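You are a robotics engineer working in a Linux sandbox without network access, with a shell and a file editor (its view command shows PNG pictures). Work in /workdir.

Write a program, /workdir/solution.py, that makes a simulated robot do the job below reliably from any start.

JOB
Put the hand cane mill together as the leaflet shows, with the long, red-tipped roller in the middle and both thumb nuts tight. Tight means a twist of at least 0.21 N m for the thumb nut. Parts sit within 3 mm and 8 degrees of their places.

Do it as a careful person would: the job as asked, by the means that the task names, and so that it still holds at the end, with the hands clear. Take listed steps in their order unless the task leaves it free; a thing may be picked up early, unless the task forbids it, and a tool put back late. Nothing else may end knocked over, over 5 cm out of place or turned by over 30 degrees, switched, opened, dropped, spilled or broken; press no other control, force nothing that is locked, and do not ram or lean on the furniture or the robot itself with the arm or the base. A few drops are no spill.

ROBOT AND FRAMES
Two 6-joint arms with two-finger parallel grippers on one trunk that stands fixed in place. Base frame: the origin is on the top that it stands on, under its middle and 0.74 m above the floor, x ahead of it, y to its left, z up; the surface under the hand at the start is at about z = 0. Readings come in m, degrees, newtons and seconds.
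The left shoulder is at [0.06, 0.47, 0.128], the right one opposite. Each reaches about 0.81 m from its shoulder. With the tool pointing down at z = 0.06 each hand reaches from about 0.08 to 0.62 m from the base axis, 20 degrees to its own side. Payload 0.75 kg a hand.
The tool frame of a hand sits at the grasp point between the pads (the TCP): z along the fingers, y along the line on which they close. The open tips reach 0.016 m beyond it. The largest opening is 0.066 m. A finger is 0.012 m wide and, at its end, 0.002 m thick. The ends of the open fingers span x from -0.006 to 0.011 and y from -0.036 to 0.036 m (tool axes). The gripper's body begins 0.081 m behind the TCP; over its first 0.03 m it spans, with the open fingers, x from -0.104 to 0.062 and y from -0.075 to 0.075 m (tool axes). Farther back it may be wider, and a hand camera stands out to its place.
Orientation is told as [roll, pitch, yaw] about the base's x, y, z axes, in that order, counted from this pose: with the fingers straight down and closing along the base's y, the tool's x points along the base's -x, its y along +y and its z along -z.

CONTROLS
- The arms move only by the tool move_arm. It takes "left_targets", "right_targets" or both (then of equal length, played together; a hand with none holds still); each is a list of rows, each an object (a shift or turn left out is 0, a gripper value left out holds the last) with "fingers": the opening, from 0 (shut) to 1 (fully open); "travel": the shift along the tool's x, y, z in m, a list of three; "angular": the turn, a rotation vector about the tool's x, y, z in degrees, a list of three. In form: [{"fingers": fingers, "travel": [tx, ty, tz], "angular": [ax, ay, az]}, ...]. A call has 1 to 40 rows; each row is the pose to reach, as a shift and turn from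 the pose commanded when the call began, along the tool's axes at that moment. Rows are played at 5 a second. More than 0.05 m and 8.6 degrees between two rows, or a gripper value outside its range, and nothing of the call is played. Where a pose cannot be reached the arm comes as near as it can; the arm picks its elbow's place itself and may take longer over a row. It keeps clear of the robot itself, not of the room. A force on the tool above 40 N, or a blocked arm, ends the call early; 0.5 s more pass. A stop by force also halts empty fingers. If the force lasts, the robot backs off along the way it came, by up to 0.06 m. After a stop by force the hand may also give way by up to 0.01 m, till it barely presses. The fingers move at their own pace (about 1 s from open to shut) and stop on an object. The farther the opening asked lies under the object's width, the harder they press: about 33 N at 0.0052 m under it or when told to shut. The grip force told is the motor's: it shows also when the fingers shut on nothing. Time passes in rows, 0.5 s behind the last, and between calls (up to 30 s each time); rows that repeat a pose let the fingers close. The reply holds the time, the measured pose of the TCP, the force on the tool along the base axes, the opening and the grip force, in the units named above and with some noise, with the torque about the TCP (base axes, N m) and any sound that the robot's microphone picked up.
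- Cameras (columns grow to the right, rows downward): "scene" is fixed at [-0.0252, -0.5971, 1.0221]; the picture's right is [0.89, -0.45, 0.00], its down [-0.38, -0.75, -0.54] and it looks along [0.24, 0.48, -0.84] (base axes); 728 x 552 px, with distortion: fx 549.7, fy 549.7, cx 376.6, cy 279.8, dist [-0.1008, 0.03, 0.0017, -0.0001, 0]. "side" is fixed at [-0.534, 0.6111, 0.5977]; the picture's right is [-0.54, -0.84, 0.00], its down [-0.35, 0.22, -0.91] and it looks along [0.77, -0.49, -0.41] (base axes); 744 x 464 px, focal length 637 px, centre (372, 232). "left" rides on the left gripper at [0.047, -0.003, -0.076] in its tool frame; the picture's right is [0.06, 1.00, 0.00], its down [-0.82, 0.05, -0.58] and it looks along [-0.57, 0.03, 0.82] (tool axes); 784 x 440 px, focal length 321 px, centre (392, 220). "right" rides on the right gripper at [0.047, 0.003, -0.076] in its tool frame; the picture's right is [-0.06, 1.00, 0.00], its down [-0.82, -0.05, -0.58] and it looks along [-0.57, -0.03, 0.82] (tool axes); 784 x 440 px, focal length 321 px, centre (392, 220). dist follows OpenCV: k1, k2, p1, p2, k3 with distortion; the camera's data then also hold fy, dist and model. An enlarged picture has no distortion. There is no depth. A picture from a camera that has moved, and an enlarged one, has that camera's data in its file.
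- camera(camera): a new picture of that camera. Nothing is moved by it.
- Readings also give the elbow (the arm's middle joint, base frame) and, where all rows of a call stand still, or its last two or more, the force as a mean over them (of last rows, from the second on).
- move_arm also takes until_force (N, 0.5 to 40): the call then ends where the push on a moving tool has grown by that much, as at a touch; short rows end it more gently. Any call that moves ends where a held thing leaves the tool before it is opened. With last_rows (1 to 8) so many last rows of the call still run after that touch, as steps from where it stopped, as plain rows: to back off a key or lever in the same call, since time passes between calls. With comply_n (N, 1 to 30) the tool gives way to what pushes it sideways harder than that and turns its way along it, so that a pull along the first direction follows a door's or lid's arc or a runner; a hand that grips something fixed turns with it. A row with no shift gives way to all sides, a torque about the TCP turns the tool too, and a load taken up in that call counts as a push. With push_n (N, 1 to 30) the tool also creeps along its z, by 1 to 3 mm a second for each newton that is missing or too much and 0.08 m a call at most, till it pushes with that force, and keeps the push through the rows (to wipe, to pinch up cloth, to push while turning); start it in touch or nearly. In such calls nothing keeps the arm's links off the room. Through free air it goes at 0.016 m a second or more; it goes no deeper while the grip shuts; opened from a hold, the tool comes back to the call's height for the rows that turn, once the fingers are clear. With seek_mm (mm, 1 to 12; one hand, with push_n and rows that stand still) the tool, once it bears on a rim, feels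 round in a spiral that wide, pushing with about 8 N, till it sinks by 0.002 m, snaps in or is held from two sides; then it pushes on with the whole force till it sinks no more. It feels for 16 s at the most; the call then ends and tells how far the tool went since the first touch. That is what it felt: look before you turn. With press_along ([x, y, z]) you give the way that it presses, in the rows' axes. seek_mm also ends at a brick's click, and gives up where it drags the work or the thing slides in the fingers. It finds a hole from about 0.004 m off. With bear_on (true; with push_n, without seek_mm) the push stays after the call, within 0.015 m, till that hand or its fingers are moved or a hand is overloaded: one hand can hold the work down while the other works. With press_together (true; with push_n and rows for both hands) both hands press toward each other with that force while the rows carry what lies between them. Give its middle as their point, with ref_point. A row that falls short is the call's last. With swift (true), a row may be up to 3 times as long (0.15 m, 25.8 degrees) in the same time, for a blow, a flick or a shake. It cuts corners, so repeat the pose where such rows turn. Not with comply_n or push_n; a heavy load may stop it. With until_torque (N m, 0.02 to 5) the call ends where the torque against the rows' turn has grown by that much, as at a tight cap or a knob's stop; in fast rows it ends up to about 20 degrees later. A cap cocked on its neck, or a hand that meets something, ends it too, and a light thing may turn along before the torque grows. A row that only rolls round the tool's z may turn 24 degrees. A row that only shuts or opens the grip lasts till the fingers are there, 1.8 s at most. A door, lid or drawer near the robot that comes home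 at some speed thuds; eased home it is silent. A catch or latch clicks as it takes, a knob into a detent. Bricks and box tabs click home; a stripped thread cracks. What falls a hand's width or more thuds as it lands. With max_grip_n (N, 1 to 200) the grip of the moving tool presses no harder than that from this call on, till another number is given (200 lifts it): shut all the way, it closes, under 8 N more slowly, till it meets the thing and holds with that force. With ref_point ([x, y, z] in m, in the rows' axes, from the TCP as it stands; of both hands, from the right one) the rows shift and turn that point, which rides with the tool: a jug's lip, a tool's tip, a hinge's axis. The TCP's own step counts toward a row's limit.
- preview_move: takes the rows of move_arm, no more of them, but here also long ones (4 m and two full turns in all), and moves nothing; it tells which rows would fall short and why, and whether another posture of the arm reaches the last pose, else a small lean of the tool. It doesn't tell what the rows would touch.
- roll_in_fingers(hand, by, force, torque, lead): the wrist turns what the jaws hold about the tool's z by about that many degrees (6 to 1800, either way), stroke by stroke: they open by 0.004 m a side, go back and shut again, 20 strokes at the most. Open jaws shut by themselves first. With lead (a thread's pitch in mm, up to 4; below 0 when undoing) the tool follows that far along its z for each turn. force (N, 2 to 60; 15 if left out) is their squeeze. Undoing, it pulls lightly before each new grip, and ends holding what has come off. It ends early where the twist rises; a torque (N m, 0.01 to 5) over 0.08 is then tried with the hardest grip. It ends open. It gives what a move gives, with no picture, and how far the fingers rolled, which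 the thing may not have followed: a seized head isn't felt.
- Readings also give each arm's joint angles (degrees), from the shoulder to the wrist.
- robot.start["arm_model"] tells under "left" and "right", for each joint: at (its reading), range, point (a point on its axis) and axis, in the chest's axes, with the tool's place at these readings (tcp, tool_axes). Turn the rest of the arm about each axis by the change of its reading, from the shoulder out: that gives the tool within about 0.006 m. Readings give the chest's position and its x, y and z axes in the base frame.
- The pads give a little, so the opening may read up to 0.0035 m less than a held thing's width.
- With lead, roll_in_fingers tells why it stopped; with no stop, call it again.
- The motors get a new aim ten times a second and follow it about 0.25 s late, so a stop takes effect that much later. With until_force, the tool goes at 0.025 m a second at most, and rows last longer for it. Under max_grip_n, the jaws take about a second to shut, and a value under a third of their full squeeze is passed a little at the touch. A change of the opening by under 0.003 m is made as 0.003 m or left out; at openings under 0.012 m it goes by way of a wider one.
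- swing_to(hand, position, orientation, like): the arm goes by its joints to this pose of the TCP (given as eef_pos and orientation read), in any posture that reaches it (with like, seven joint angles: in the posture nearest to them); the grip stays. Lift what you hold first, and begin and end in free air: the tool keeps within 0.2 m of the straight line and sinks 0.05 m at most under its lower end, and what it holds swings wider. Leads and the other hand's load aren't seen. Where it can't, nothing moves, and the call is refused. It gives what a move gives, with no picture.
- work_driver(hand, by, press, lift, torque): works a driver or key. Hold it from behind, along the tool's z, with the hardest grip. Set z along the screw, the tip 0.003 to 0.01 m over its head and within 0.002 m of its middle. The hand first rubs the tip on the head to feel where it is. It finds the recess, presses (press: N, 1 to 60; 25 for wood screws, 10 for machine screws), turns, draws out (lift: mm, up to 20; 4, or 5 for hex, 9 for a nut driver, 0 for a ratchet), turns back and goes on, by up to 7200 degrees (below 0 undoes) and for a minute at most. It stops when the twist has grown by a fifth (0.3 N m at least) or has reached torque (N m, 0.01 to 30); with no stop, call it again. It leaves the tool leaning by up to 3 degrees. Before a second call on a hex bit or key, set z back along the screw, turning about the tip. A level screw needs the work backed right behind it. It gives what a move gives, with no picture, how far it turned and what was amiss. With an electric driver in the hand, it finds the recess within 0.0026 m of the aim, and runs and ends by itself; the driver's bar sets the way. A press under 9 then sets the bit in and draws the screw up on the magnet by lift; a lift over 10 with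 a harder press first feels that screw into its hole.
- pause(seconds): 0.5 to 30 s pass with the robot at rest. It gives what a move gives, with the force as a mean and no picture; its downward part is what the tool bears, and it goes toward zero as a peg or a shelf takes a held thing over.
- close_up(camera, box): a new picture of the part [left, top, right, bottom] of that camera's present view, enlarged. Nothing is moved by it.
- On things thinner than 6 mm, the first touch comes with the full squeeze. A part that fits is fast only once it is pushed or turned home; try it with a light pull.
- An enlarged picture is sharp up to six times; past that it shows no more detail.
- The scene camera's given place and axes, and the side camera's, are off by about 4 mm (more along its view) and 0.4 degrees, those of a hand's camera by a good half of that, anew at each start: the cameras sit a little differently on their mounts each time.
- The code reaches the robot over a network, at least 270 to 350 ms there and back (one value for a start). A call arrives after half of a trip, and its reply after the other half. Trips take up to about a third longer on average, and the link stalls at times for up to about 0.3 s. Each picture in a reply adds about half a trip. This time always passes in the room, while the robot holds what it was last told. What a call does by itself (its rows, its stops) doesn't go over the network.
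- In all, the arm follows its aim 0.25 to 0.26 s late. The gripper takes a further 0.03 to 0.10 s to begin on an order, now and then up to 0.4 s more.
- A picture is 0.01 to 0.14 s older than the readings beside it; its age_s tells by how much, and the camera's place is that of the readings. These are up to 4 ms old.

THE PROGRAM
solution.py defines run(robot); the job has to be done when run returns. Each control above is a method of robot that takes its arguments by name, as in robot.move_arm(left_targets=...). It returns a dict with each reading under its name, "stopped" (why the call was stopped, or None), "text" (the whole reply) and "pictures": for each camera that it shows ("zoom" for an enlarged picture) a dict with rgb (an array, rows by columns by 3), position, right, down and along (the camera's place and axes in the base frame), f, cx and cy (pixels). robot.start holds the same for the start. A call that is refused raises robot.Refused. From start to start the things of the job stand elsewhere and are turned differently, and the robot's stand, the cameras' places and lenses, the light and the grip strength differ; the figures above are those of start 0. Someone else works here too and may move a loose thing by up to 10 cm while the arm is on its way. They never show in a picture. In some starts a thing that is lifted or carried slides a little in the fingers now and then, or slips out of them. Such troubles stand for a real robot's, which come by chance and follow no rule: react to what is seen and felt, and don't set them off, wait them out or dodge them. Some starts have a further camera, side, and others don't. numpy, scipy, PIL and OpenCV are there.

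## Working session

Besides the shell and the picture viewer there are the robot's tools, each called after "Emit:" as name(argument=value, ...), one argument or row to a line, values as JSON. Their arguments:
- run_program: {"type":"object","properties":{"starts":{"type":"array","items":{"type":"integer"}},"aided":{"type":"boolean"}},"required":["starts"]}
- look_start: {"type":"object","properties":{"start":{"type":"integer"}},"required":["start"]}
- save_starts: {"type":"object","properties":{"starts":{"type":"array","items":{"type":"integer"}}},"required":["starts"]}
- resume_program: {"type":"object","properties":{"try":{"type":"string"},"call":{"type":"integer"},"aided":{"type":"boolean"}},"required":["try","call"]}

Start 0 reads:
t: 0.0
left_eef_pos: [0.3152, 0.1631, 0.275]
left_orientation: [0.5, 0.4, 0.0]
left_contact_force: [-1.0, 0.1, -0.4]
left_wrist_torque: [-0.03, 0.02, 0.0]
left_finger_gap: 0.066
left_gripper_force: 0.0
left_joint angles: [50.3, 9.4, 0.0, 69.0, 0.0, 102.3, 50.2]
left_elbow: [0.1289, 0.3869, 0.4141]
right_eef_pos: [0.3266, -0.1365, 0.275]
right_orientation: [-0.4, 0.3, 0.1]
right_contact_force: [0.5, 0.0, 0.2]
right_wrist_torque: [-0.01, -0.01, 0.0]
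right_finger_gap: 0.066
right_gripper_force: 0.1
right_joint angles: [51.4, 15.6, 0.0, 60.1, 0.0, 104.8, 51.2]
right_elbow: [0.1461, -0.3618, 0.4011]
chest position: [-0.0, -0.0002, 0.1278]
chest axes: [[1.0, -0.0002, 0.0], [0.0002, 1.0, 0.0], [0.0, 0.0, 1.0]]
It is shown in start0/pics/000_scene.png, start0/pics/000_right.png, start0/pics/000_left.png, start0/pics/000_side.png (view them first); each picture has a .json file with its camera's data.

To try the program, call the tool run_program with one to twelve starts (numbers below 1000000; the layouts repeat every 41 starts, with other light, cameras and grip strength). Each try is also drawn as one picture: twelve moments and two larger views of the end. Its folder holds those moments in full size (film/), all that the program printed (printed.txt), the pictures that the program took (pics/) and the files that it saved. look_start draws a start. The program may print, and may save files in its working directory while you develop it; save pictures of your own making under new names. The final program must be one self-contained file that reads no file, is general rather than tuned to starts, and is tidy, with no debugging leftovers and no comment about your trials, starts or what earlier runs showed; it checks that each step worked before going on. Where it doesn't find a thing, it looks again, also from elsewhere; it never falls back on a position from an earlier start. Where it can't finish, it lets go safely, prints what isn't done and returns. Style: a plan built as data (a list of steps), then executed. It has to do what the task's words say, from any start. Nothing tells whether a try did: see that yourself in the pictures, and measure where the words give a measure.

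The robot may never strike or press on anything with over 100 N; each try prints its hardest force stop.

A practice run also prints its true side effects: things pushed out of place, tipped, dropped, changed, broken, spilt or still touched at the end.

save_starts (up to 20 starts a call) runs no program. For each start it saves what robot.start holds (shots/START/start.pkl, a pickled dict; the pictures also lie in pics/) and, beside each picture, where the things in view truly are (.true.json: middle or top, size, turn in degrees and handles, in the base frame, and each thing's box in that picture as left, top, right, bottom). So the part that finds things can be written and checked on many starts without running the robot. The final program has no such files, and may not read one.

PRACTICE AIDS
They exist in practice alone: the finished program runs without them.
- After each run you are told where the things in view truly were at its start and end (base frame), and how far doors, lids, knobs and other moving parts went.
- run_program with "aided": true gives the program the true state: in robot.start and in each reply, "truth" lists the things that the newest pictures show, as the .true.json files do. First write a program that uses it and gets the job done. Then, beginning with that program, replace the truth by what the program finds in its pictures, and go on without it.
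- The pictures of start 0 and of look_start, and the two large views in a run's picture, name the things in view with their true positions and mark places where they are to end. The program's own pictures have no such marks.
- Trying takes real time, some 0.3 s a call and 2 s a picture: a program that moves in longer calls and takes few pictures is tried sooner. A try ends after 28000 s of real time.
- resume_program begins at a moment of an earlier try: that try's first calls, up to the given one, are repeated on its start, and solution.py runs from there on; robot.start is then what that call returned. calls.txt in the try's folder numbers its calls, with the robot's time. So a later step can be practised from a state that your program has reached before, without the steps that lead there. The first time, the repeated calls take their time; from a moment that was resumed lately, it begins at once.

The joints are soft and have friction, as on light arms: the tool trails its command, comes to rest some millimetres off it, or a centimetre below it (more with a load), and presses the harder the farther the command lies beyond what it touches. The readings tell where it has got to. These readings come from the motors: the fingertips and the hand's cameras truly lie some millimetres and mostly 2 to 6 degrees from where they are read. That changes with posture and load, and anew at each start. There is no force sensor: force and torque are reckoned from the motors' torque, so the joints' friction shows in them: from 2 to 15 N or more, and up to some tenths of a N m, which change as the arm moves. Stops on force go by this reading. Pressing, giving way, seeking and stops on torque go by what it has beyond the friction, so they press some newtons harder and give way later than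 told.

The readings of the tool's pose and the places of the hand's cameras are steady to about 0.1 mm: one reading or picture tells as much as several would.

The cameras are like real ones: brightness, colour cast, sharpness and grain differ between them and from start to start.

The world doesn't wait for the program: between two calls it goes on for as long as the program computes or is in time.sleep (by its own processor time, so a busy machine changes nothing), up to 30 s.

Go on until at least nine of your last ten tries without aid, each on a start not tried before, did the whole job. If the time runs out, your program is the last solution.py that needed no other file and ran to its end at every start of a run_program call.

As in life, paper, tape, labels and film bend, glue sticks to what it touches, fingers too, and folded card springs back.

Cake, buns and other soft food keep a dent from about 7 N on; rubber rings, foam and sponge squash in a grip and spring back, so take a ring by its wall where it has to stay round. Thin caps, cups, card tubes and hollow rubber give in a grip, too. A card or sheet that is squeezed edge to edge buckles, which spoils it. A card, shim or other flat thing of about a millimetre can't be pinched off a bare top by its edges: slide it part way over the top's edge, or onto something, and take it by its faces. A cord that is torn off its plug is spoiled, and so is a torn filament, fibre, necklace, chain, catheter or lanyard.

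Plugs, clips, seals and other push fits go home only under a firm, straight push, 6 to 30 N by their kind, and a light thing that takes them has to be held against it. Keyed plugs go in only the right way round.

```bash
cd /workdir; ls -laR . | head -50; cat start0/pics/*.json; nproc; free -g; python3 -c "import cv2, numpy, scipy; print(cv2.__version__, numpy.__version__, scipy.__version__)"; pip list 2>/dev/null
```

```text
.:
total 16
drwxr-xr-x  4 agent agent 4096 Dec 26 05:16 .
drwxr-xr-x 22 root  root  4096 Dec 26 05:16 ..
drwxr-xr-x  2 agent agent 4096 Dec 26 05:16 pics
drwxr-xr-x  3 agent agent 4096 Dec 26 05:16 start0

./pics:
total 8
drwxr-xr-x 2 agent agent 4096 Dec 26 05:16 .
drwxr-xr-x 4 agent agent 4096 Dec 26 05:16 ..

./start0:
total 12
drwxr-xr-x 3 agent agent 4096 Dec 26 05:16 .
drwxr-xr-x 4 agent agent 4096 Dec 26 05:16 ..
drwxr-xr-x 2 agent agent 4096 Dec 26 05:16 pics

./start0/pics:
total 1924
drwxr-xr-x 2 agent agent   4096 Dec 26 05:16 .
drwxr-xr-x 3 agent agent   4096 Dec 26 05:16 ..
-rw-r--r-- 1 agent agent    195 Jan  1  1970 000_left.json
-rw-r--r-- 1 agent agent 489847 Jan  1  1970 000_left.png
-rw-r--r-- 1 agent agent    201 Jan  1  1970 000_right.json
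-rw-r--r-- 1 agent agent 443048 Jan  1  1970 000_right.png
-rw-r--r-- 1 agent agent    276 Jan  1  1970 000_scene.json
-rw-r--r-- 1 agent agent 555631 Jan  1  1970 000_scene.png
-rw-r--r-- 1 agent agent    198 Jan  1  1970 000_side.json
-rw-r--r-- 1 agent agent 450508 Jan  1  1970 000_side.png
{"position": [0.268, 0.1597, 0.3502], "right": [-0.0584, 0.9982, 0.01], "down": [0.8202, 0.0422, 0.5706], "along": [0.5692, 0.0414, -0.8211], "f": 320.6, "cx": 392.0, "cy": 220.0, "age_s": 0.098}{"position": [0.2803, -0.1336, 0.3517], "right": [0.0588, 0.9983, -0.0068], "down": [0.8192, -0.0444, 0.5718], "along": [0.5705, -0.0392, -0.8204], "f": 320.6, "cx": 392.0, "cy": 220.0, "age_s": 0.104}{"position": [-0.0252, -0.5971, 1.0221], "right": [0.8911, -0.4538, 0.0], "down": [-0.3834, -0.7529, -0.535], "along": [0.2428, 0.4768, -0.8448], "f": 549.7, "cx": 376.6, "cy": 279.8, "fy": 549.7, "dist": [-0.1008, 0.03, 0.0017, -0.0001, 0], "model": "radial", "age_s": 0.116}{"position": [-0.534, 0.6111, 0.5977], "right": [-0.5355, -0.8446, 0.0], "down": [-0.346, 0.2194, -0.9122], "along": [0.7704, -0.4884, -0.4097], "f": 637.4, "cx": 372.0, "cy": 232.0, "age_s": 0.097}2
               total        used        free      shared  buff/cache   available
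Mem:               3           0           3           0           0           3
Swap:              0           0           0
4.12.0 2.3.5 1.16.1
```

View /workdir/start0/pics/000_scene.png

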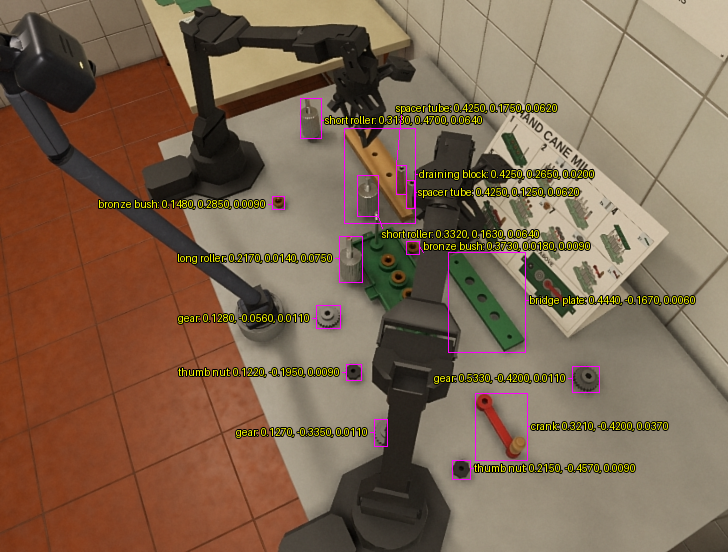

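View /workdir/start0/pics/000_right.png

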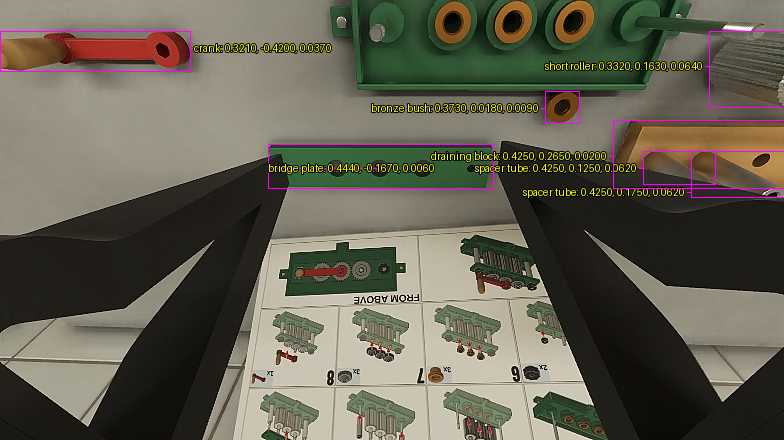

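View /workdir/start0/pics/000_left.png

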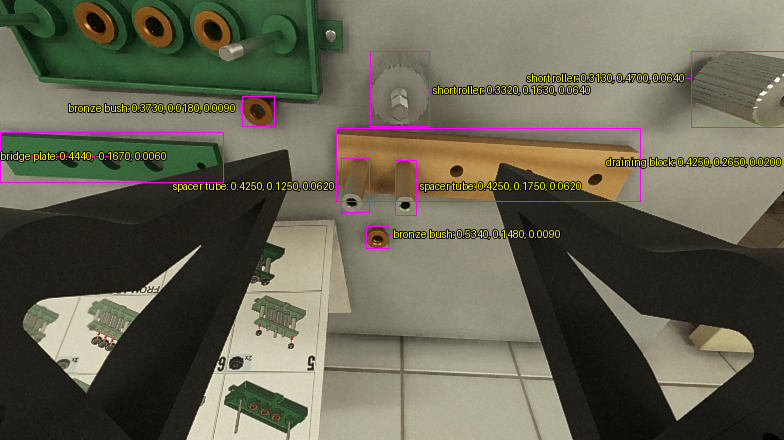

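View /workdir/start0/pics/000_side.png

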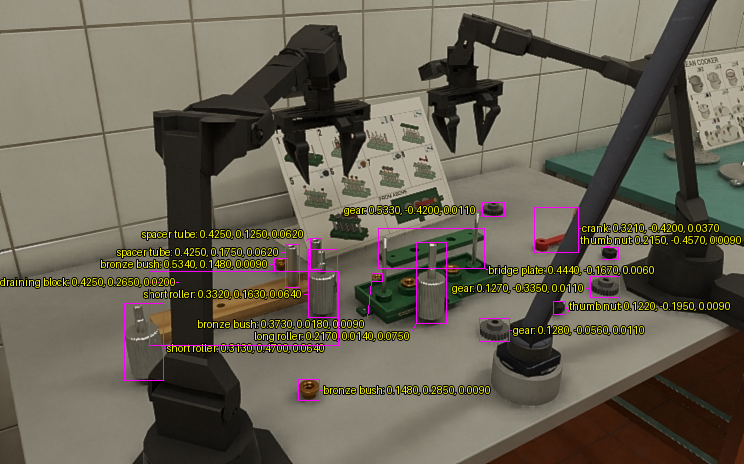

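Emit:
save_starts(
  starts=[0,1,2,3,4,5,6,7,8,9,10,11,12,13,14,15,16,17,18,19],
)

```text
shots/0: start.pkl, pics/000_scene.true.json, pics/000_right.true.json, pics/000_left.true.json, pics/000_side.true.json
shots/1: start.pkl, pics/000_scene.true.json, pics/000_right.true.json, pics/000_left.true.json, pics/000_side.true.json
shots/2: start.pkl, pics/000_scene.true.json, pics/000_right.true.json, pics/000_left.true.json, pics/000_side.true.json
shots/3: start.pkl, pics/000_scene.true.json, pics/000_right.true.json, pics/000_left.true.json, pics/000_side.true.json
shots/4: start.pkl, pics/000_scene.true.json, pics/000_right.true.json, pics/000_left.true.json, pics/000_side.true.json
shots/5: start.pkl, pics/000_scene.true.json, pics/000_right.true.json, pics/000_left.true.json, pics/000_side.true.json
shots/6: start.pkl, pics/000_scene.true.json, pics/000_right.true.json, pics/000_left.true.json, pics/000_side.true.json
shots/7: start.pkl, pics/000_scene.true.json, pics/000_right.true.json, pics/000_left.true.json, pics/000_side.true.json
shots/8: start.pkl, pics/000_scene.true.json, pics/000_right.true.json, pics/000_left.true.json, pics/000_side.true.json
shots/9: start.pkl, pics/000_scene.true.json, pics/000_right.true.json, pics/000_left.true.json, pics/000_side.true.json
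shots/10: start.pkl, pics/000_scene.true.json, pics/000_right.true.json, pics/000_left.true.json, pics/000_side.true.json
shots/11: start.pkl, pics/000_scene.true.json, pics/000_right.true.json, pics/000_left.true.json, pics/000_side.true.json
shots/12: start.pkl, pics/000_scene.true.json, pics/000_right.true.json, pics/000_left.true.json, pics/000_side.true.json
shots/13: start.pkl, pics/000_scene.true.json, pics/000_right.true.json, pics/000_left.true.json, pics/000_side.true.json
shots/14: start.pkl, pics/000_scene.true.json, pics/000_right.true.json, pics/000_left.true.json, pics/000_side.true.json
shots/15: start.pkl, pics/000_scene.true.json, pics/000_right.true.json, pics/000_left.true.json, pics/000_side.true.json
shots/16: start.pkl, pics/000_scene.true.json, pics/000_right.true.json, pics/000_left.true.json, pics/000_side.true.json
shots/17: start.pkl, pics/000_scene.true.json, pics/000_right.true.json, pics/000_left.true.json, pics/000_side.true.json
shots/18: start.pkl, pics/000_scene.true.json, pics/000_right.true.json, pics/000_left.true.json, pics/000_side.true.json
shots/19: start.pkl, pics/000_scene.true.json, pics/000_right.true.json, pics/000_left.true.json, pics/000_side.true.json
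```

```bash
cd /workdir; ls -la shots/0 shots/0/pics; cat shots/0/pics/000_scene.true.json; echo; python3 -c "
import pickle
d=pickle.load(open('shots/0/start.pkl','rb'))
for k,v in d.items():
    if k=='pictures':
        for c,p in v.items(): print(c,{a:(b.shape if hasattr(b,'shape') else b) for a,b in p.items()})
    else: print(k,':',v)
"
```

```text
shots/0:
total 4228
drwxr-xr-x  3 agent agent    4096 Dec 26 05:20 .
drwxr-xr-x 22 agent agent    4096 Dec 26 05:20 ..
drwxr-xr-x  2 agent agent    4096 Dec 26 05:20 pics
-rw-r--r--  1 agent agent 4316140 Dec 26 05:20 start.pkl

shots/0/pics:
total 1948
drwxr-xr-x 2 agent agent   4096 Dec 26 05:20 .
drwxr-xr-x 3 agent agent   4096 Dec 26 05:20 ..
-rw-r--r-- 1 agent agent    195 Jan  1  1970 000_left.json
-rw-r--r-- 1 agent agent 504354 Jan  1  1970 000_left.png
-rw-r--r-- 1 agent agent   2489 Jan  1  1970 000_left.true.json
-rw-r--r-- 1 agent agent    201 Jan  1  1970 000_right.json
-rw-r--r-- 1 agent agent 450709 Jan  1  1970 000_right.png
-rw-r--r-- 1 agent agent   2459 Jan  1  1970 000_right.true.json
-rw-r--r-- 1 agent agent    276 Jan  1  1970 000_scene.json
-rw-r--r-- 1 agent agent 551984 Jan  1  1970 000_scene.png
-rw-r--r-- 1 agent agent   2696 Jan  1  1970 000_scene.true.json
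-rw-r--r-- 1 agent agent    198 Jan  1  1970 000_side.json
-rw-r--r-- 1 agent agent 438187 Jan  1  1970 000_side.png
-rw-r--r-- 1 agent agent   2726 Jan  1  1970 000_side.true.json
{"time_s": 0.0, "things": [{"name": "bronze bush", "centre": [0.373, 0.018, 0.009], "size": [0.03, 0.029, 0.018], "yaw": 149.0, "tilt": 0, "foot_top_z": [0.0, 0.018], "box": [406, 241, 419, 254]}, {"name": "short roller", "centre": [0.332, 0.163, 0.064], "size": [0.048, 0.048, 0.128], "yaw": 153.0, "tilt": 0, "foot_top_z": [0.0, 0.129], "box": [357, 175, 378, 216]}, {"name": "gear", "centre": [0.127, -0.335, 0.011], "size": [0.049, 0.049, 0.022], "yaw": -112.0, "tilt": 0, "foot_top_z": [0.0, 0.022], "box": [374, 419, 387, 446]}, {"name": "bronze bush", "centre": [0.534, 0.148, 0.009], "size": [0.03, 0.029, 0.018], "yaw": -43.0, "tilt": 0, "foot_top_z": [0.0, 0.018]}, {"name": "long roller", "centre": [0.217, 0.014, 0.075], "size": [0.048, 0.048, 0.15], "yaw": 69.0, "tilt": 0, "foot_top_z": [0.0, 0.15], "box": [339, 236, 362, 282]}, {"name": "gear", "centre": [0.533, -0.42, 0.011], "size": [0.049, 0.049, 0.022], "yaw": -72.0, "tilt": 0, "foot_top_z": [0.0, 0.022], "box": [572, 366, 599, 392]}, {"name": "bronze bush", "centre": [0.148, 0.285, 0.009], "size": [0.03, 0.029, 0.018], "yaw": -95.0, "tilt": 0, "foot_top_z": [0.0, 0.018], "box": [272, 196, 284, 209]}, {"name": "short roller", "centre": [0.313, 0.47, 0.064], "size": [0.048, 0.048, 0.128], "yaw": 42.0, "tilt": 0, "foot_top_z": [0.0, 0.129], "box": [300, 98, 321, 138]}, {"name": "gear", "centre": [0.128, -0.056, 0.011], "size": [0.049, 0.049, 0.022], "yaw": -36.0, "tilt": 0, "foot_top_z": [0.0, 0.022], "box": [316, 305, 340, 328]}, {"name": "spacer tube", "centre": [0.425, 0.175, 0.062], "size": [0.02, 0.02, 0.079], "yaw": -90.0, "tilt":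 0, "foot_top_z": [0.022, 0.101], "box": [396, 165, 406, 194]}, {"name": "spacer tube", "centre": [0.425, 0.125, 0.062], "size": [0.02, 0.02, 0.079], "yaw": -90.0, "tilt": 0, "foot_top_z": [0.022, 0.101], "box": [406, 180, 414, 208]}, {"name": "bridge plate", "centre": [0.444, -0.167, 0.006], "size": [0.25, 0.05, 0.012], "yaw": 91.0, "tilt": 0, "foot_top_z": [0.0, 0.012], "box": [448, 252, 525, 352]}, {"name": "crank", "centre": [0.321, -0.42, 0.037], "size": [0.133, 0.03, 0.073], "yaw": -91.0, "tilt": 0, "foot_top_z": [0.0, 0.073], "box": [475, 393, 527, 460]}, {"name": "thumb nut", "centre": [0.122, -0.195, 0.009], "size": [0.032, 0.032, 0.017], "yaw": 17.0, "tilt": 0, "foot_top_z": [0.0, 0.017], "box": [346, 364, 361, 380]}, {"name": "thumb nut", "centre": [0.215, -0.457, 0.009], "size": [0.032, 0.032, 0.017], "yaw": 165.0, "tilt": 0, "foot_top_z": [0.0, 0.017], "box": [452, 460, 470, 479]}, {"name": "draining block", "centre": [0.425, 0.265, 0.02], "size": [0.33, 0.07, 0.04], "yaw": -90.0, "tilt": 0, "foot_top_z": [0.0, 0.04], "box": [344, 128, 415, 223]}]}
stopped : None
text : t: 0.0
left_eef_pos: [0.3152, 0.1631, 0.275]
left_orientation: [0.5, 0.4, 0.0]
left_contact_force: [-1.0, 0.1, -0.4]
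left_wrist_torque: [-0.03, 0.02, 0.0]
left_finger_gap: 0.066
left_gripper_force: 0.0
left_joint angles: [50.3, 9.4, 0.0, 69.0, 0.0, 102.3, 50.2]
left_elbow: [0.1289, 0.3869, 0.4141]
right_eef_pos: [0.3266, -0.1365, 0.275]
right_orientation: [-0.4, 0.3, 0.1]
right_contact_force: [0.5, 0.0, 0.2]
right_wrist_torque: [-0.01, -0.01, 0.0]
right_finger_gap: 0.066
right_gripper_force: 0.1
right_joint angles: [51.4, 15.6, 0.0, 60.1, 0.0, 104.8, 51.2]
right_elbow: [0.1461, -0.3618, 0.4011]
chest position: [-0.0, -0.0002, 0.1278]
chest axes: [[1.0, -0.0002, 0.0], [0.0002, 1.0, 0.0], [0.0, 0.0, 1.0]]
t : 0.0
left_eef_pos : [0.3152, 0.1631, 0.275]
left_orientation : [0.5, 0.4, 0.0]
left_contact_force : [-1.0, 0.1, -0.4]
left_wrist_torque : [-0.03, 0.02, 0.0]
left_finger_gap : 0.066
left_gripper_force : 0.0
left_joint angles : [50.3, 9.4, 0.0, 69.0, 0.0, 102.3, 50.2]
left_elbow : [0.1289, 0.3869, 0.4141]
right_eef_pos : [0.3266, -0.1365, 0.275]
right_orientation : [-0.4, 0.3, 0.1]
right_contact_force : [0.5, 0.0, 0.2]
right_wrist_torque : [-0.01, -0.01, 0.0]
right_finger_gap : 0.066
right_gripper_force : 0.1
right_joint angles : [51.4, 15.6, 0.0, 60.1, 0.0, 104.8, 51.2]
right_elbow : [0.1461, -0.3618, 0.4011]
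chest position : [-0.0, -0.0002, 0.1278]
chest axes : [[1.0, -0.0002, 0.0], [0.0002, 1.0, 0.0], [0.0, 0.0, 1.0]]
scene {'position': (3,), 'right': (3,), 'down': (3,), 'along': (3,), 'f': 549.7, 'cx': 376.6, 'cy': 279.8, 'fy': 549.7, 'dist': (5,), 'model': 'radial', 'age_s': 0.116, 'rgb': (552, 728, 3)}
right {'position': (3,), 'right': (3,), 'down': (3,), 'along': (3,), 'f': 320.6, 'cx': 392.0, 'cy': 220.0, 'age_s': 0.104, 'rgb': (440, 784, 3)}
left {'position': (3,), 'right': (3,), 'down': (3,), 'along': (3,), 'f': 320.6, 'cx': 392.0, 'cy': 220.0, 'age_s': 0.098, 'rgb': (440, 784, 3)}
side {'position': (3,), 'right': (3,), 'down': (3,), 'along': (3,), 'f': 637.4, 'cx': 372.0, 'cy': 232.0, 'age_s': 0.097, 'rgb': (464, 744, 3)}
arm_model : {'left': {'at': [50.29, 9.38, 0.0, 69.01, -0.02, 102.31, 50.2], 'range': [[-175.0, 175.0], [-104.0, 70.0], [0.0, 0.0], [2.0, 178.0], [-175.0, 175.0], [-105.0, 126.0], [-175.0, 175.0]], 'point': [[0.06, 0.47, -0.048], [0.06, 0.47, 0.0], [0.06, 0.47, 0.0], [0.1288, 0.3872, 0.2863], [0.254, 0.2365, 0.3265], [0.3166, 0.1611, 0.3467], [0.3158, 0.1621, 0.2419]], 'axis': [[0.0, 0.0, -1.0], [0.7693, 0.6389, 0.0], [0.0, 0.0, 0.0], [0.7693, 0.6389, 0.0], [-0.6259, 0.7535, -0.2012], [0.7692, 0.639, 0.0003], [0.0076, -0.0096, 0.9999]], 'slides': [False, False, False, False, False, False, False], 'tcp': [0.3151, 0.163, 0.1469], 'tool_axes': [[-1.0, 0.0007, 0.0068], [0.0007, 1.0, 0.0096], [-0.0068, 0.0096, -0.9999]]}, 'right': {'at': [51.35, 15.63, 0.0, 60.08, 0.01, 104.81, 51.21], 'range': [[-175.0, 175.0], [-104.0, 70.0], [0.0, 0.0], [2.0, 178.0], [-175.0, 175.0], [-105.0, 126.0], [-175.0, 175.0]], 'point': [[0.06, -0.47, -0.048], [0.06, -0.47, 0.0], [0.06, -0.47, 0.0], [0.1463, -0.3621, 0.2729], [0.2673, -0.2107, 0.3223], [0.3279, -0.135, 0.3469],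 [0.3272, -0.1358, 0.2422]], 'axis': [[0.0, 0.0, 1.0], [-0.781, 0.6245, 0.0], [0.0, 0.0, 0.0], [-0.781, 0.6245, 0.0], [0.6052, 0.7569, 0.2468], [-0.781, 0.6245, 0.0002], [-0.0058, -0.007, -1.0]], 'slides': [False, False, False, False, False, False, False], 'tcp': [0.3268, -0.1364, 0.1472], 'tool_axes': [[-1.0, -0.0018, 0.0051], [-0.0019, 1.0, -0.007], [-0.005, -0.007, -1.0]]}}
```

Emit:
save_starts(
  starts=[20,21,22,23,24,25,26,27,28,29],
)

```text
shots/20: start.pkl, pics/000_scene.true.json, pics/000_right.true.json, pics/000_left.true.json, pics/000_side.true.json
shots/21: start.pkl, pics/000_scene.true.json, pics/000_right.true.json, pics/000_left.true.json, pics/000_side.true.json
shots/22: start.pkl, pics/000_scene.true.json, pics/000_right.true.json, pics/000_left.true.json, pics/000_side.true.json
shots/23: start.pkl, pics/000_scene.true.json, pics/000_right.true.json, pics/000_left.true.json, pics/000_side.true.json
shots/24: start.pkl, pics/000_scene.true.json, pics/000_right.true.json, pics/000_left.true.json, pics/000_side.true.json
shots/25: start.pkl, pics/000_scene.true.json, pics/000_right.true.json, pics/000_left.true.json, pics/000_side.true.json
shots/26: start.pkl, pics/000_scene.true.json, pics/000_right.true.json, pics/000_left.true.json, pics/000_side.true.json
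shots/27: start.pkl, pics/000_scene.true.json, pics/000_right.true.json, pics/000_left.true.json, pics/000_side.true.json
shots/28: start.pkl, pics/000_scene.true.json, pics/000_right.true.json, pics/000_left.true.json, pics/000_side.true.json
shots/29: start.pkl, pics/000_scene.true.json, pics/000_right.true.json, pics/000_left.true.json, pics/000_side.true.json
```

```bash
cd /workdir; mkdir -p tmp; cat > montage.py <<'E'
import sys, cv2, numpy as np
def montage(files, cols, out, scale=1.0):
    ims=[cv2.imread(f) if isinstance(f,str) else f for f in files]
    ims=[cv2.resize(i,None,fx=scale,fy=scale,interpolation=cv2.INTER_AREA if scale<1 else cv2.INTER_CUBIC) for i in ims]
    h=max(i.shape[0] for i in ims); w=max(i.shape[1] for i in ims)
    rows=(len(ims)+cols-1)//cols
    M=np.zeros((rows*h,cols*w,3),np.uint8)
    for k,i in enumerate(ims):
        r,c=divmod(k,cols); M[r*h:r*h+i.shape[0],c*w:c*w+i.shape[1]]=i
    cv2.imwrite(out,M)
if __name__=='__main__':
    montage(sys.argv[4:],int(sys.argv[2]),sys.argv[1],float(sys.argv[3]))
E
python3 montage.py tmp/m.png 2 1 shots/{1,2,3,4}/pics/000_scene.png
python3 - <<'E'
import json,glob
for s in range(30):
    th={}
    for f in glob.glob(f'/workdir/shots/{s}/pics/*.true.json'):
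        for t in json.load(open(f))['things']:
            th[(t['name'],tuple(t['centre']))]=t
    print(s, '; '.join(f"{k[0].split()[0][:5]}{k[0].split()[-1][:2]} {k[1][0]:.2f},{k[1][1]:.2f},{k[1][2]:.3f}"+(f" y{t['yaw']:.0f}" if k[0] in('crank','bridge plate','draining block') else '')+(f" T{t['tilt']}" if t['tilt'] else '') for k,t in sorted(th.items())))
E
```

```text
0 bridgpl 0.44,-0.17,0.006 y91; bronzbu 0.15,0.28,0.009; bronzbu 0.37,0.02,0.009; bronzbu 0.53,0.15,0.009; crankcr 0.32,-0.42,0.037 y-91; drainbl 0.42,0.27,0.020 y-90; gearge 0.13,-0.34,0.011; gearge 0.13,-0.06,0.011; gearge 0.53,-0.42,0.011; longro 0.22,0.01,0.075; shortro 0.31,0.47,0.064; shortro 0.33,0.16,0.064; spacetu 0.42,0.12,0.062; spacetu 0.42,0.17,0.062; thumbnu 0.12,-0.20,0.009; thumbnu 0.21,-0.46,0.009
1 bridgpl 0.40,-0.04,0.006 y-89; bronzbu 0.17,0.01,0.009; bronzbu 0.18,0.16,0.009; bronzbu 0.30,0.34,0.009; crankcr 0.48,-0.39,0.037 y172; drainbl 0.41,0.28,0.020 y-92; gearge 0.10,-0.22,0.011; gearge 0.35,-0.36,0.011; gearge 0.43,-0.24,0.011; longro 0.22,0.09,0.075; shortro 0.54,0.33,0.024 T90; shortro 0.56,0.38,0.064; spacetu 0.41,0.14,0.062; spacetu 0.41,0.19,0.062; thumbnu 0.23,-0.26,0.009; thumbnu 0.35,-0.24,0.009
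2 bridgpl 0.14,0.19,0.006 y-86; bronzbu 0.20,0.50,0.012 T69; bronzbu 0.28,0.35,0.009; bronzbu 0.41,0.32,0.009; crankcr 0.47,-0.20,0.037 y112; drainbl 0.40,0.52,0.020 y-85; gearge 0.23,-0.04,0.011; gearge 0.33,-0.08,0.011; gearge 0.48,0.02,0.011; longro 0.26,0.48,0.024 T90; shortro 0.28,0.58,0.064; shortro 0.56,0.41,0.064; spacetu 0.41,0.43,0.062; spacetu 0.41,0.38,0.062; thumbnu 0.04,-0.25,0.009; thumbnu 0.19,0.03,0.009
3 bridgpl 0.43,-0.05,0.006 y-79; bronzbu 0.10,-0.03,0.009; bronzbu 0.19,0.10,0.009; bronzbu 0.34,0.30,0.009; crankcr 0.19,-0.05,0.037 y77; drainbl 0.42,0.27,0.020 y-90; gearge 0.11,-0.12,0.011; gearge 0.19,-0.41,0.011; gearge 0.38,-0.23,0.011; longro 0.29,0.16,0.075; shortro 0.28,0.45,0.064; shortro 0.51,0.26,0.064; spacetu 0.42,0.12,0.062; spacetu 0.42,0.17,0.062; thumbnu 0.20,-0.20,0.009; thumbnu 0.46,-0.38,0.009
4 bridgpl 0.44,-0.18,0.006 y-101; bronzbu 0.23,0.06,0.009; bronzbu 0.36,0.34,0.009; bronzbu 0.43,0.40,0.009; crankcr 0.36,-0.44,0.037 y-54; drainbl 0.41,0.14,0.020 y-86; gearge 0.24,-0.36,0.011; gearge 0.34,-0.57,0.011; gearge 0.48,-0.49,0.011; longro 0.31,0.09,0.075; shortro 0.54,0.31,0.064; shortro 0.59,0.14,0.064; spacetu 0.41,0.05,0.062; spacetu 0.42,-0.00,0.062; thumbnu 0.03,-0.29,0.009; thumbnu 0.27,-0.53,0.009
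5 bridgpl 0.40,-0.08,0.006 y70; bronzbu 0.18,0.23,0.009; bronzbu 0.23,0.45,0.009; bronzbu 0.30,0.27,0.009; crankcr 0.27,-0.25,0.037 y3; drainbl 0.46,0.37,0.020 y-90; gearge 0.11,0.04,0.011; gearge 0.14,-0.15,0.011; gearge 0.30,-0.38,0.011; longro 0.44,0.14,0.075; shortro 0.26,0.37,0.064; shortro 0.35,0.39,0.064; spacetu 0.46,0.23,0.062; spacetu 0.46,0.28,0.062; thumbnu 0.05,-0.28,0.009; thumbnu 0.54,-0.18,0.009
6 bridgpl 0.47,-0.04,0.006 y-99; bronzbu 0.14,0.01,0.009; bronzbu 0.19,0.45,0.009 T180; bronzbu 0.51,0.28,0.009; crankcr 0.51,-0.32,0.037 y-156; drainbl 0.42,0.32,0.020 y-90; gearge 0.18,-0.27,0.011; gearge 0.28,-0.33,0.011; gearge 0.35,-0.48,0.011; longro 0.29,0.17,0.024 T90; shortro 0.55,0.36,0.024 T90; shortro 0.58,0.40,0.064; spacetu 0.42,0.17,0.062; spacetu 0.42,0.23,0.062; thumbnu 0.20,0.07,0.009; thumbnu 0.21,-0.36,0.009
7 bridgpl 0.48,0.06,0.006 y-84; bronzbu 0.17,0.29,0.009; bronzbu 0.23,0.23,0.009 T1; bronzbu 0.65,0.42,0.009; crankcr 0.47,-0.32,0.037 y9; drainbl 0.44,0.38,0.020 y-92; gearge 0.11,-0.19,0.011; gearge 0.16,-0.01,0.011; gearge 0.20,-0.13,0.011; longro 0.29,0.24,0.024 T90; shortro 0.24,0.59,0.064; shortro 0.30,0.46,0.064; spacetu 0.43,0.24,0.062; spacetu 0.43,0.29,0.062; thumbnu 0.39,-0.12,0.009; thumbnu 0.46,-0.21,0.009
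8 bridgpl 0.44,-0.12,0.006 y-100; bronzbu 0.14,0.04,0.009; bronzbu 0.16,0.20,0.009; bronzbu 0.34,0.10,0.009; crankcr 0.50,-0.35,0.037 y143; drainbl 0.44,0.29,0.020 y-89; gearge 0.13,-0.04,0.011; gearge 0.28,-0.54,0.011; gearge 0.30,-0.46,0.011; longro 0.22,0.27,0.075; shortro 0.33,0.39,0.064; shortro 0.34,0.30,0.064; spacetu 0.45,0.20,0.062; spacetu 0.45,0.15,0.062; thumbnu 0.13,-0.11,0.009; thumbnu 0.17,-0.31,0.009
9 bridgpl 0.45,0.18,0.006 y-96; bronzbu 0.06,0.28,0.009; bronzbu 0.23,0.46,0.009; bronzbu 0.24,0.52,0.009; crankcr 0.42,-0.17,0.037 y-54; drainbl 0.43,0.51,0.020 y-102; gearge 0.11,-0.27,0.011; gearge 0.21,-0.05,0.011; gearge 0.23,-0.27,0.011; longro 0.16,0.16,0.075; shortro 0.32,0.57,0.024 T90; shortro 0.48,0.76,0.024 T90; spacetu 0.41,0.37,0.062; spacetu 0.42,0.42,0.062; thumbnu 0.31,-0.10,0.009; thumbnu 0.42,-0.01,0.009
10 bridgpl 0.45,-0.19,0.006 y-107; bronzbu 0.11,0.13,0.009; bronzbu 0.19,-0.16,0.009; bronzbu 0.52,0.09,0.009; crankcr 0.41,-0.42,0.037 y-169; drainbl 0.42,0.17,0.020 y-90; gearge 0.14,-0.59,0.011; gearge 0.16,-0.23,0.011; gearge 0.20,-0.35,0.011; longro 0.30,0.13,0.075; shortro 0.30,0.24,0.064; shortro 0.63,0.25,0.064; spacetu 0.42,0.03,0.062; spacetu 0.42,0.07,0.062; thumbnu 0.29,-0.41,0.009; thumbnu 0.44,-0.49,0.009
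11 bridgpl 0.46,0.04,0.006 y84; bronzbu 0.16,0.20,0.009; bronzbu 0.19,0.15,0.009; bronzbu 0.32,0.26,0.009; crankcr 0.40,-0.31,0.037 y19; drainbl 0.42,0.36,0.020 y-90; gearge 0.07,-0.25,0.011; gearge 0.13,0.02,0.011; gearge 0.28,-0.26,0.011; longro 0.49,0.22,0.075; shortro 0.30,0.53,0.064; shortro 0.33,0.33,0.064; spacetu 0.42,0.23,0.062; spacetu 0.42,0.28,0.062; thumbnu 0.20,-0.24,0.009; thumbnu 0.36,-0.20,0.009
12 bridgpl 0.41,-0.09,0.006 y-77; bronzbu 0.15,0.32,0.009; bronzbu 0.35,0.10,0.009; bronzbu 0.47,0.42,0.009; crankcr 0.36,-0.43,0.037 y9; drainbl 0.38,0.32,0.020 y-90; gearge 0.02,-0.24,0.011; gearge 0.24,-0.23,0.011; gearge 0.42,-0.28,0.011; longro 0.43,0.09,0.075; shortro 0.24,0.17,0.064; shortro 0.24,0.39,0.064; spacetu 0.38,0.17,0.062; spacetu 0.38,0.23,0.062; thumbnu 0.08,-0.03,0.009; thumbnu 0.17,-0.24,0.009
13 bridgpl 0.37,-0.06,0.006 y-89; bronzbu 0.11,0.28,0.009; bronzbu 0.16,0.36,0.009; bronzbu 0.40,0.24,0.009; crankcr 0.02,-0.28,0.037 y147; drainbl 0.33,0.27,0.020 y-90; gearge 0.09,-0.07,0.011; gearge 0.26,-0.46,0.011; gearge 0.37,-0.34,0.011; longro 0.12,0.08,0.075; shortro 0.26,0.14,0.064; shortro 0.45,0.39,0.024 T90; spacetu 0.33,0.12,0.062; spacetu 0.33,0.17,0.062; thumbnu 0.29,0.04,0.009; thumbnu 0.35,-0.23,0.009
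14 bridgpl 0.42,-0.03,0.006 y-82; bronzbu 0.11,0.31,0.009; bronzbu 0.21,0.07,0.009; bronzbu 0.55,0.37,0.009; crankcr 0.39,-0.28,0.037 y52; drainbl 0.44,0.37,0.020 y-87; gearge 0.15,-0.33,0.011; gearge 0.28,-0.45,0.011; gearge 0.59,-0.15,0.011; longro 0.16,0.17,0.075; shortro 0.31,0.53,0.064; shortro 0.32,0.30,0.064; spacetu 0.44,0.28,0.062; spacetu 0.44,0.23,0.062; thumbnu 0.13,0.10,0.009; thumbnu 0.29,-0.15,0.009
15 bridgpl 0.45,-0.03,0.006 y-74; bronzbu 0.14,0.16,0.009; bronzbu 0.22,0.36,0.009; bronzbu 0.40,0.50,0.009; crankcr 0.21,-0.38,0.037 y135; drainbl 0.43,0.29,0.020 y-89; gearge 0.15,-0.09,0.011; gearge 0.19,-0.17,0.011; gearge 0.35,-0.41,0.011; longro 0.29,0.34,0.024 T90; shortro 0.34,0.57,0.064; shortro 0.54,0.29,0.064; spacetu 0.43,0.20,0.062; spacetu 0.43,0.15,0.062; thumbnu 0.11,-0.26,0.009; thumbnu 0.39,-0.20,0.009
16 bridgpl 0.38,-0.19,0.006 y-88; bronzbu 0.14,0.31,0.009; bronzbu 0.22,0.12,0.009; bronzbu 0.23,0.27,0.009; crankcr 0.31,-0.42,0.037 y-90; drainbl 0.34,0.14,0.020 y-90; gearge 0.03,-0.09,0.011; gearge 0.08,-0.24,0.011; gearge 0.21,-0.64,0.011; longro 0.23,0.05,0.075; shortro 0.24,0.41,0.064; shortro 0.25,0.19,0.064; spacetu 0.34,0.00,0.062; spacetu 0.34,0.05,0.062; thumbnu 0.25,-0.36,0.009; thumbnu 0.39,-0.41,0.009
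17 bridgpl 0.42,-0.05,0.006 y-95; bronzbu 0.16,0.27,0.009; bronzbu 0.17,-0.03,0.009; bronzbu 0.34,0.47,0.009; crankcr 0.38,-0.28,0.037 y1; drainbl 0.42,0.27,0.020 y-90; gearge 0.17,0.10,0.011; gearge 0.22,-0.34,0.011; gearge 0.40,-0.43,0.011; longro 0.28,0.31,0.075; shortro 0.53,0.27,0.064; shortro 0.55,0.42,0.064; spacetu 0.42,0.12,0.062; spacetu 0.42,0.17,0.062; thumbnu 0.11,-0.33,0.009; thumbnu 0.14,-0.17,0.009
18 bridgpl 0.45,-0.22,0.006 y-101; bronzbu 0.14,0.05,0.009; bronzbu 0.27,0.23,0.009; bronzbu 0.35,0.09,0.009; crankcr 0.60,-0.39,0.037 y-49; drainbl 0.42,0.17,0.020 y-90; gearge 0.13,-0.13,0.011; gearge 0.18,-0.34,0.011; gearge 0.23,-0.60,0.011; longro 0.30,0.37,0.075; shortro 0.14,0.29,0.064; shortro 0.55,0.22,0.024 T90; spacetu 0.42,0.03,0.062; spacetu 0.42,0.07,0.062; thumbnu 0.27,-0.38,0.009; thumbnu 0.28,-0.52,0.009
19 bridgpl 0.46,-0.15,0.006 y83; bronzbu 0.15,-0.02,0.009; bronzbu 0.19,0.37,0.009; bronzbu 0.25,0.24,0.009; crankcr 0.29,-0.31,0.037 y84; drainbl 0.42,0.27,0.020 y-90; gearge 0.19,-0.39,0.011; gearge 0.22,-0.56,0.011; gearge 0.44,-0.36,0.011; longro 0.35,0.21,0.075; shortro 0.31,0.47,0.064; shortro 0.53,0.38,0.064; spacetu 0.42,0.12,0.062; spacetu 0.42,0.17,0.062; thumbnu 0.18,-0.22,0.009; thumbnu 0.36,-0.47,0.009
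20 bridgpl 0.40,-0.15,0.006 y-87; bronzbu 0.08,0.18,0.009; bronzbu 0.19,0.37,0.009; bronzbu 0.42,0.06,0.009; crankcr 0.30,-0.29,0.037 y64; drainbl 0.38,0.27,0.020 y-90; gearge 0.09,-0.11,0.011; gearge 0.17,-0.34,0.011; gearge 0.39,-0.46,0.011; longro 0.25,0.18,0.075; shortro 0.26,0.52,0.064; shortro 0.50,0.26,0.064; spacetu 0.38,0.12,0.062; spacetu 0.38,0.17,0.062; thumbnu 0.16,-0.24,0.009; thumbnu 0.45,-0.33,0.009
21 bridgpl 0.43,-0.18,0.006 y-96; bronzbu 0.19,0.02,0.009; bronzbu 0.19,0.33,0.009; bronzbu 0.20,0.08,0.009; crankcr 0.40,-0.59,0.037 y130; drainbl 0.42,0.14,0.020 y-83; gearge 0.19,-0.62,0.011; gearge 0.29,-0.46,0.011; gearge 0.43,-0.41,0.011; leaflle 0.63,-0.18,0.133; longro 0.28,0.09,0.024 T90; shortro 0.27,0.23,0.064; shortro 0.54,0.12,0.064; spacetu 0.43,0.05,0.062; spacetu 0.44,-0.00,0.062; thumbnu 0.14,-0.34,0.009
22 bridgpl 0.42,-0.13,0.006 y-89; bronzbu 0.04,0.11,0.009; bronzbu 0.15,0.03,0.009; bronzbu 0.27,0.41,0.009; crankcr 0.50,-0.39,0.037 y-160; drainbl 0.39,0.26,0.020 y-92; gearge 0.12,-0.14,0.011; gearge 0.17,-0.59,0.011; gearge 0.21,-0.34,0.011; longro 0.33,0.06,0.075; shortro 0.12,0.33,0.064; shortro 0.52,0.26,0.064; spacetu 0.38,0.12,0.062; spacetu 0.38,0.17,0.062; thumbnu 0.26,-0.46,0.009; thumbnu 0.32,-0.27,0.009
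23 bridgpl 0.48,-0.10,0.006 y-94; bronzbu 0.09,0.07,0.009; bronzbu 0.39,-0.01,0.009; bronzbu 0.50,0.23,0.009; crankcr 0.32,-0.45,0.037 y85; drainbl 0.40,0.27,0.020 y-89; gearge 0.19,-0.21,0.011; gearge 0.32,-0.32,0.011; gearge 0.41,-0.41,0.011; longro 0.05,0.21,0.075; shortro 0.25,0.40,0.064; shortro 0.56,0.43,0.064; spacetu 0.40,0.18,0.062; spacetu 0.40,0.13,0.062; thumbnu 0.16,0.04,0.009; thumbnu 0.18,-0.34,0.009
24 bridgpl 0.46,-0.03,0.006 y-82; bronzbu 0.17,0.21,0.009; bronzbu 0.29,0.51,0.009; bronzbu 0.29,0.28,0.009; crankcr 0.37,-0.24,0.037 y-111; drainbl 0.46,0.36,0.020 y-91; gearge 0.16,0.06,0.011; gearge 0.18,-0.15,0.011; gearge 0.34,-0.40,0.011; longro 0.23,0.28,0.075; shortro 0.33,0.48,0.024 T90; shortro 0.56,0.44,0.064; spacetu 0.45,0.22,0.062; spacetu 0.46,0.27,0.062; thumbnu 0.05,-0.31,0.009; thumbnu 0.15,-0.01,0.009
25 bridgpl 0.45,-0.17,0.006 y-101; bronzbu 0.10,0.25,0.009; bronzbu 0.11,0.03,0.009; bronzbu 0.52,0.24,0.009; crankcr 0.14,-0.17,0.037 y26; drainbl 0.39,0.15,0.020 y-78; gearge 0.27,-0.38,0.011; gearge 0.46,-0.41,0.011; gearge 0.51,-0.56,0.011; longro 0.26,0.11,0.024 T90; shortro 0.14,0.11,0.064; shortro 0.51,0.34,0.064; spacetu 0.41,0.06,0.062; spacetu 0.41,0.01,0.062; thumbnu 0.27,-0.53,0.009; thumbnu 0.35,-0.42,0.009
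26 bridgpl 0.41,-0.03,0.006 y-105; bronzbu 0.11,0.17,0.009; bronzbu 0.11,0.06,0.009; bronzbu 0.20,0.41,0.009; crankcr 0.41,-0.36,0.037 y162; drainbl 0.40,0.29,0.020 y-86; gearge 0.08,-0.09,0.011; gearge 0.28,-0.33,0.011; gearge 0.37,-0.21,0.011; longro 0.17,0.17,0.075; shortro 0.22,0.30,0.064; shortro 0.25,0.44,0.024 T90; spacetu 0.41,0.20,0.062; spacetu 0.41,0.15,0.062; thumbnu 0.01,-0.09,0.009; thumbnu 0.23,-0.19,0.009
27 bridgpl 0.48,0.00,0.006 y-87; bronzbu 0.31,0.29,0.009; bronzbu 0.34,0.23,0.009; bronzbu 0.58,0.37,0.009; crankcr 0.50,-0.24,0.037 y-130; drainbl 0.41,0.38,0.020 y-88; gearge 0.10,-0.03,0.011; gearge 0.16,-0.36,0.011; gearge 0.27,-0.25,0.011; longro 0.13,0.29,0.075; shortro 0.22,0.24,0.064; shortro 0.60,0.45,0.064; spacetu 0.42,0.29,0.062; spacetu 0.42,0.24,0.062; thumbnu 0.08,-0.16,0.009; thumbnu 0.36,-0.40,0.009
28 bridgpl 0.42,0.00,0.006 y-68; bronzbu 0.23,0.45,0.009; bronzbu 0.30,0.23,0.009; bronzbu 0.53,0.30,0.009; crankcr 0.35,-0.31,0.037 y-170; drainbl 0.42,0.32,0.020 y-90; gearge 0.14,-0.23,0.011; gearge 0.22,-0.16,0.011; gearge 0.30,-0.48,0.011; longro 0.16,0.09,0.075; shortro 0.23,0.35,0.064; shortro 0.38,0.55,0.064; spacetu 0.42,0.17,0.062; spacetu 0.42,0.23,0.062; thumbnu 0.23,-0.29,0.009; thumbnu 0.38,-0.22,0.009
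29 bridgpl 0.43,-0.06,0.006 y-82; bronzbu 0.13,0.23,0.009; bronzbu 0.18,0.29,0.009; bronzbu 0.26,0.44,0.009; crankcr 0.20,-0.26,0.037 y45; drainbl 0.38,0.32,0.020 y-90; gearge 0.04,-0.30,0.011; gearge 0.34,-0.38,0.011; gearge 0.52,-0.34,0.011; longro 0.16,0.01,0.075; shortro 0.21,0.18,0.064; shortro 0.61,0.37,0.064; spacetu 0.38,0.18,0.062; spacetu 0.38,0.23,0.062; thumbnu 0.09,-0.07,0.009; thumbnu 0.40,-0.25,0.009
```

View /workdir/tmp/m.png

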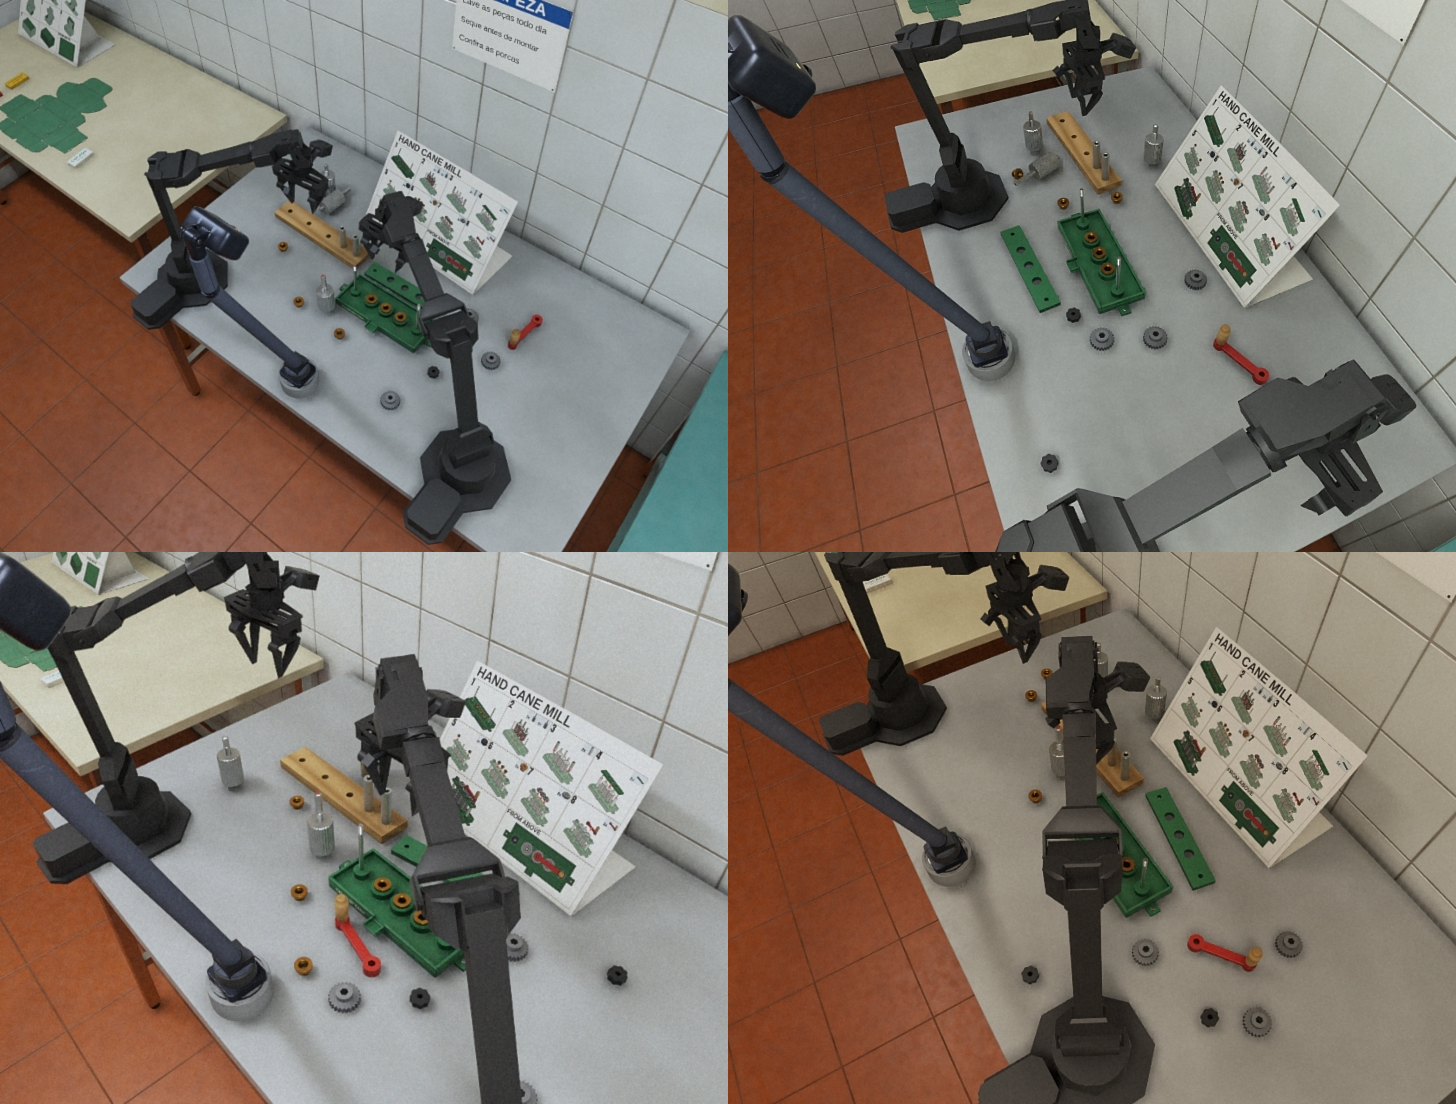

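```bash
cd /workdir; cat > solution.py <<'E'
import numpy as np, cv2, json
def run(robot):
    print(json.dumps(robot.start.get('truth'),default=str))
    r=robot.close_up(camera='scene', box=[420,80,620,330])
    print(r['text'])
    print({k:v for k,v in r['pictures']['zoom'].items() if k!='rgb'}, r['pictures']['zoom']['rgb'].shape)
    r=robot.close_up(camera='scene', box=[485,85,575,175])
    r=robot.close_up(camera='scene', box=[320,180,420,320])
    r=robot.close_up(camera='scene', box=[280,100,400,200])
    r=robot.close_up(camera='scene', box=[440,260,560,400])
    r=robot.camera(camera='side')
    print(r['text'])
E
```

```text
(no output)
```

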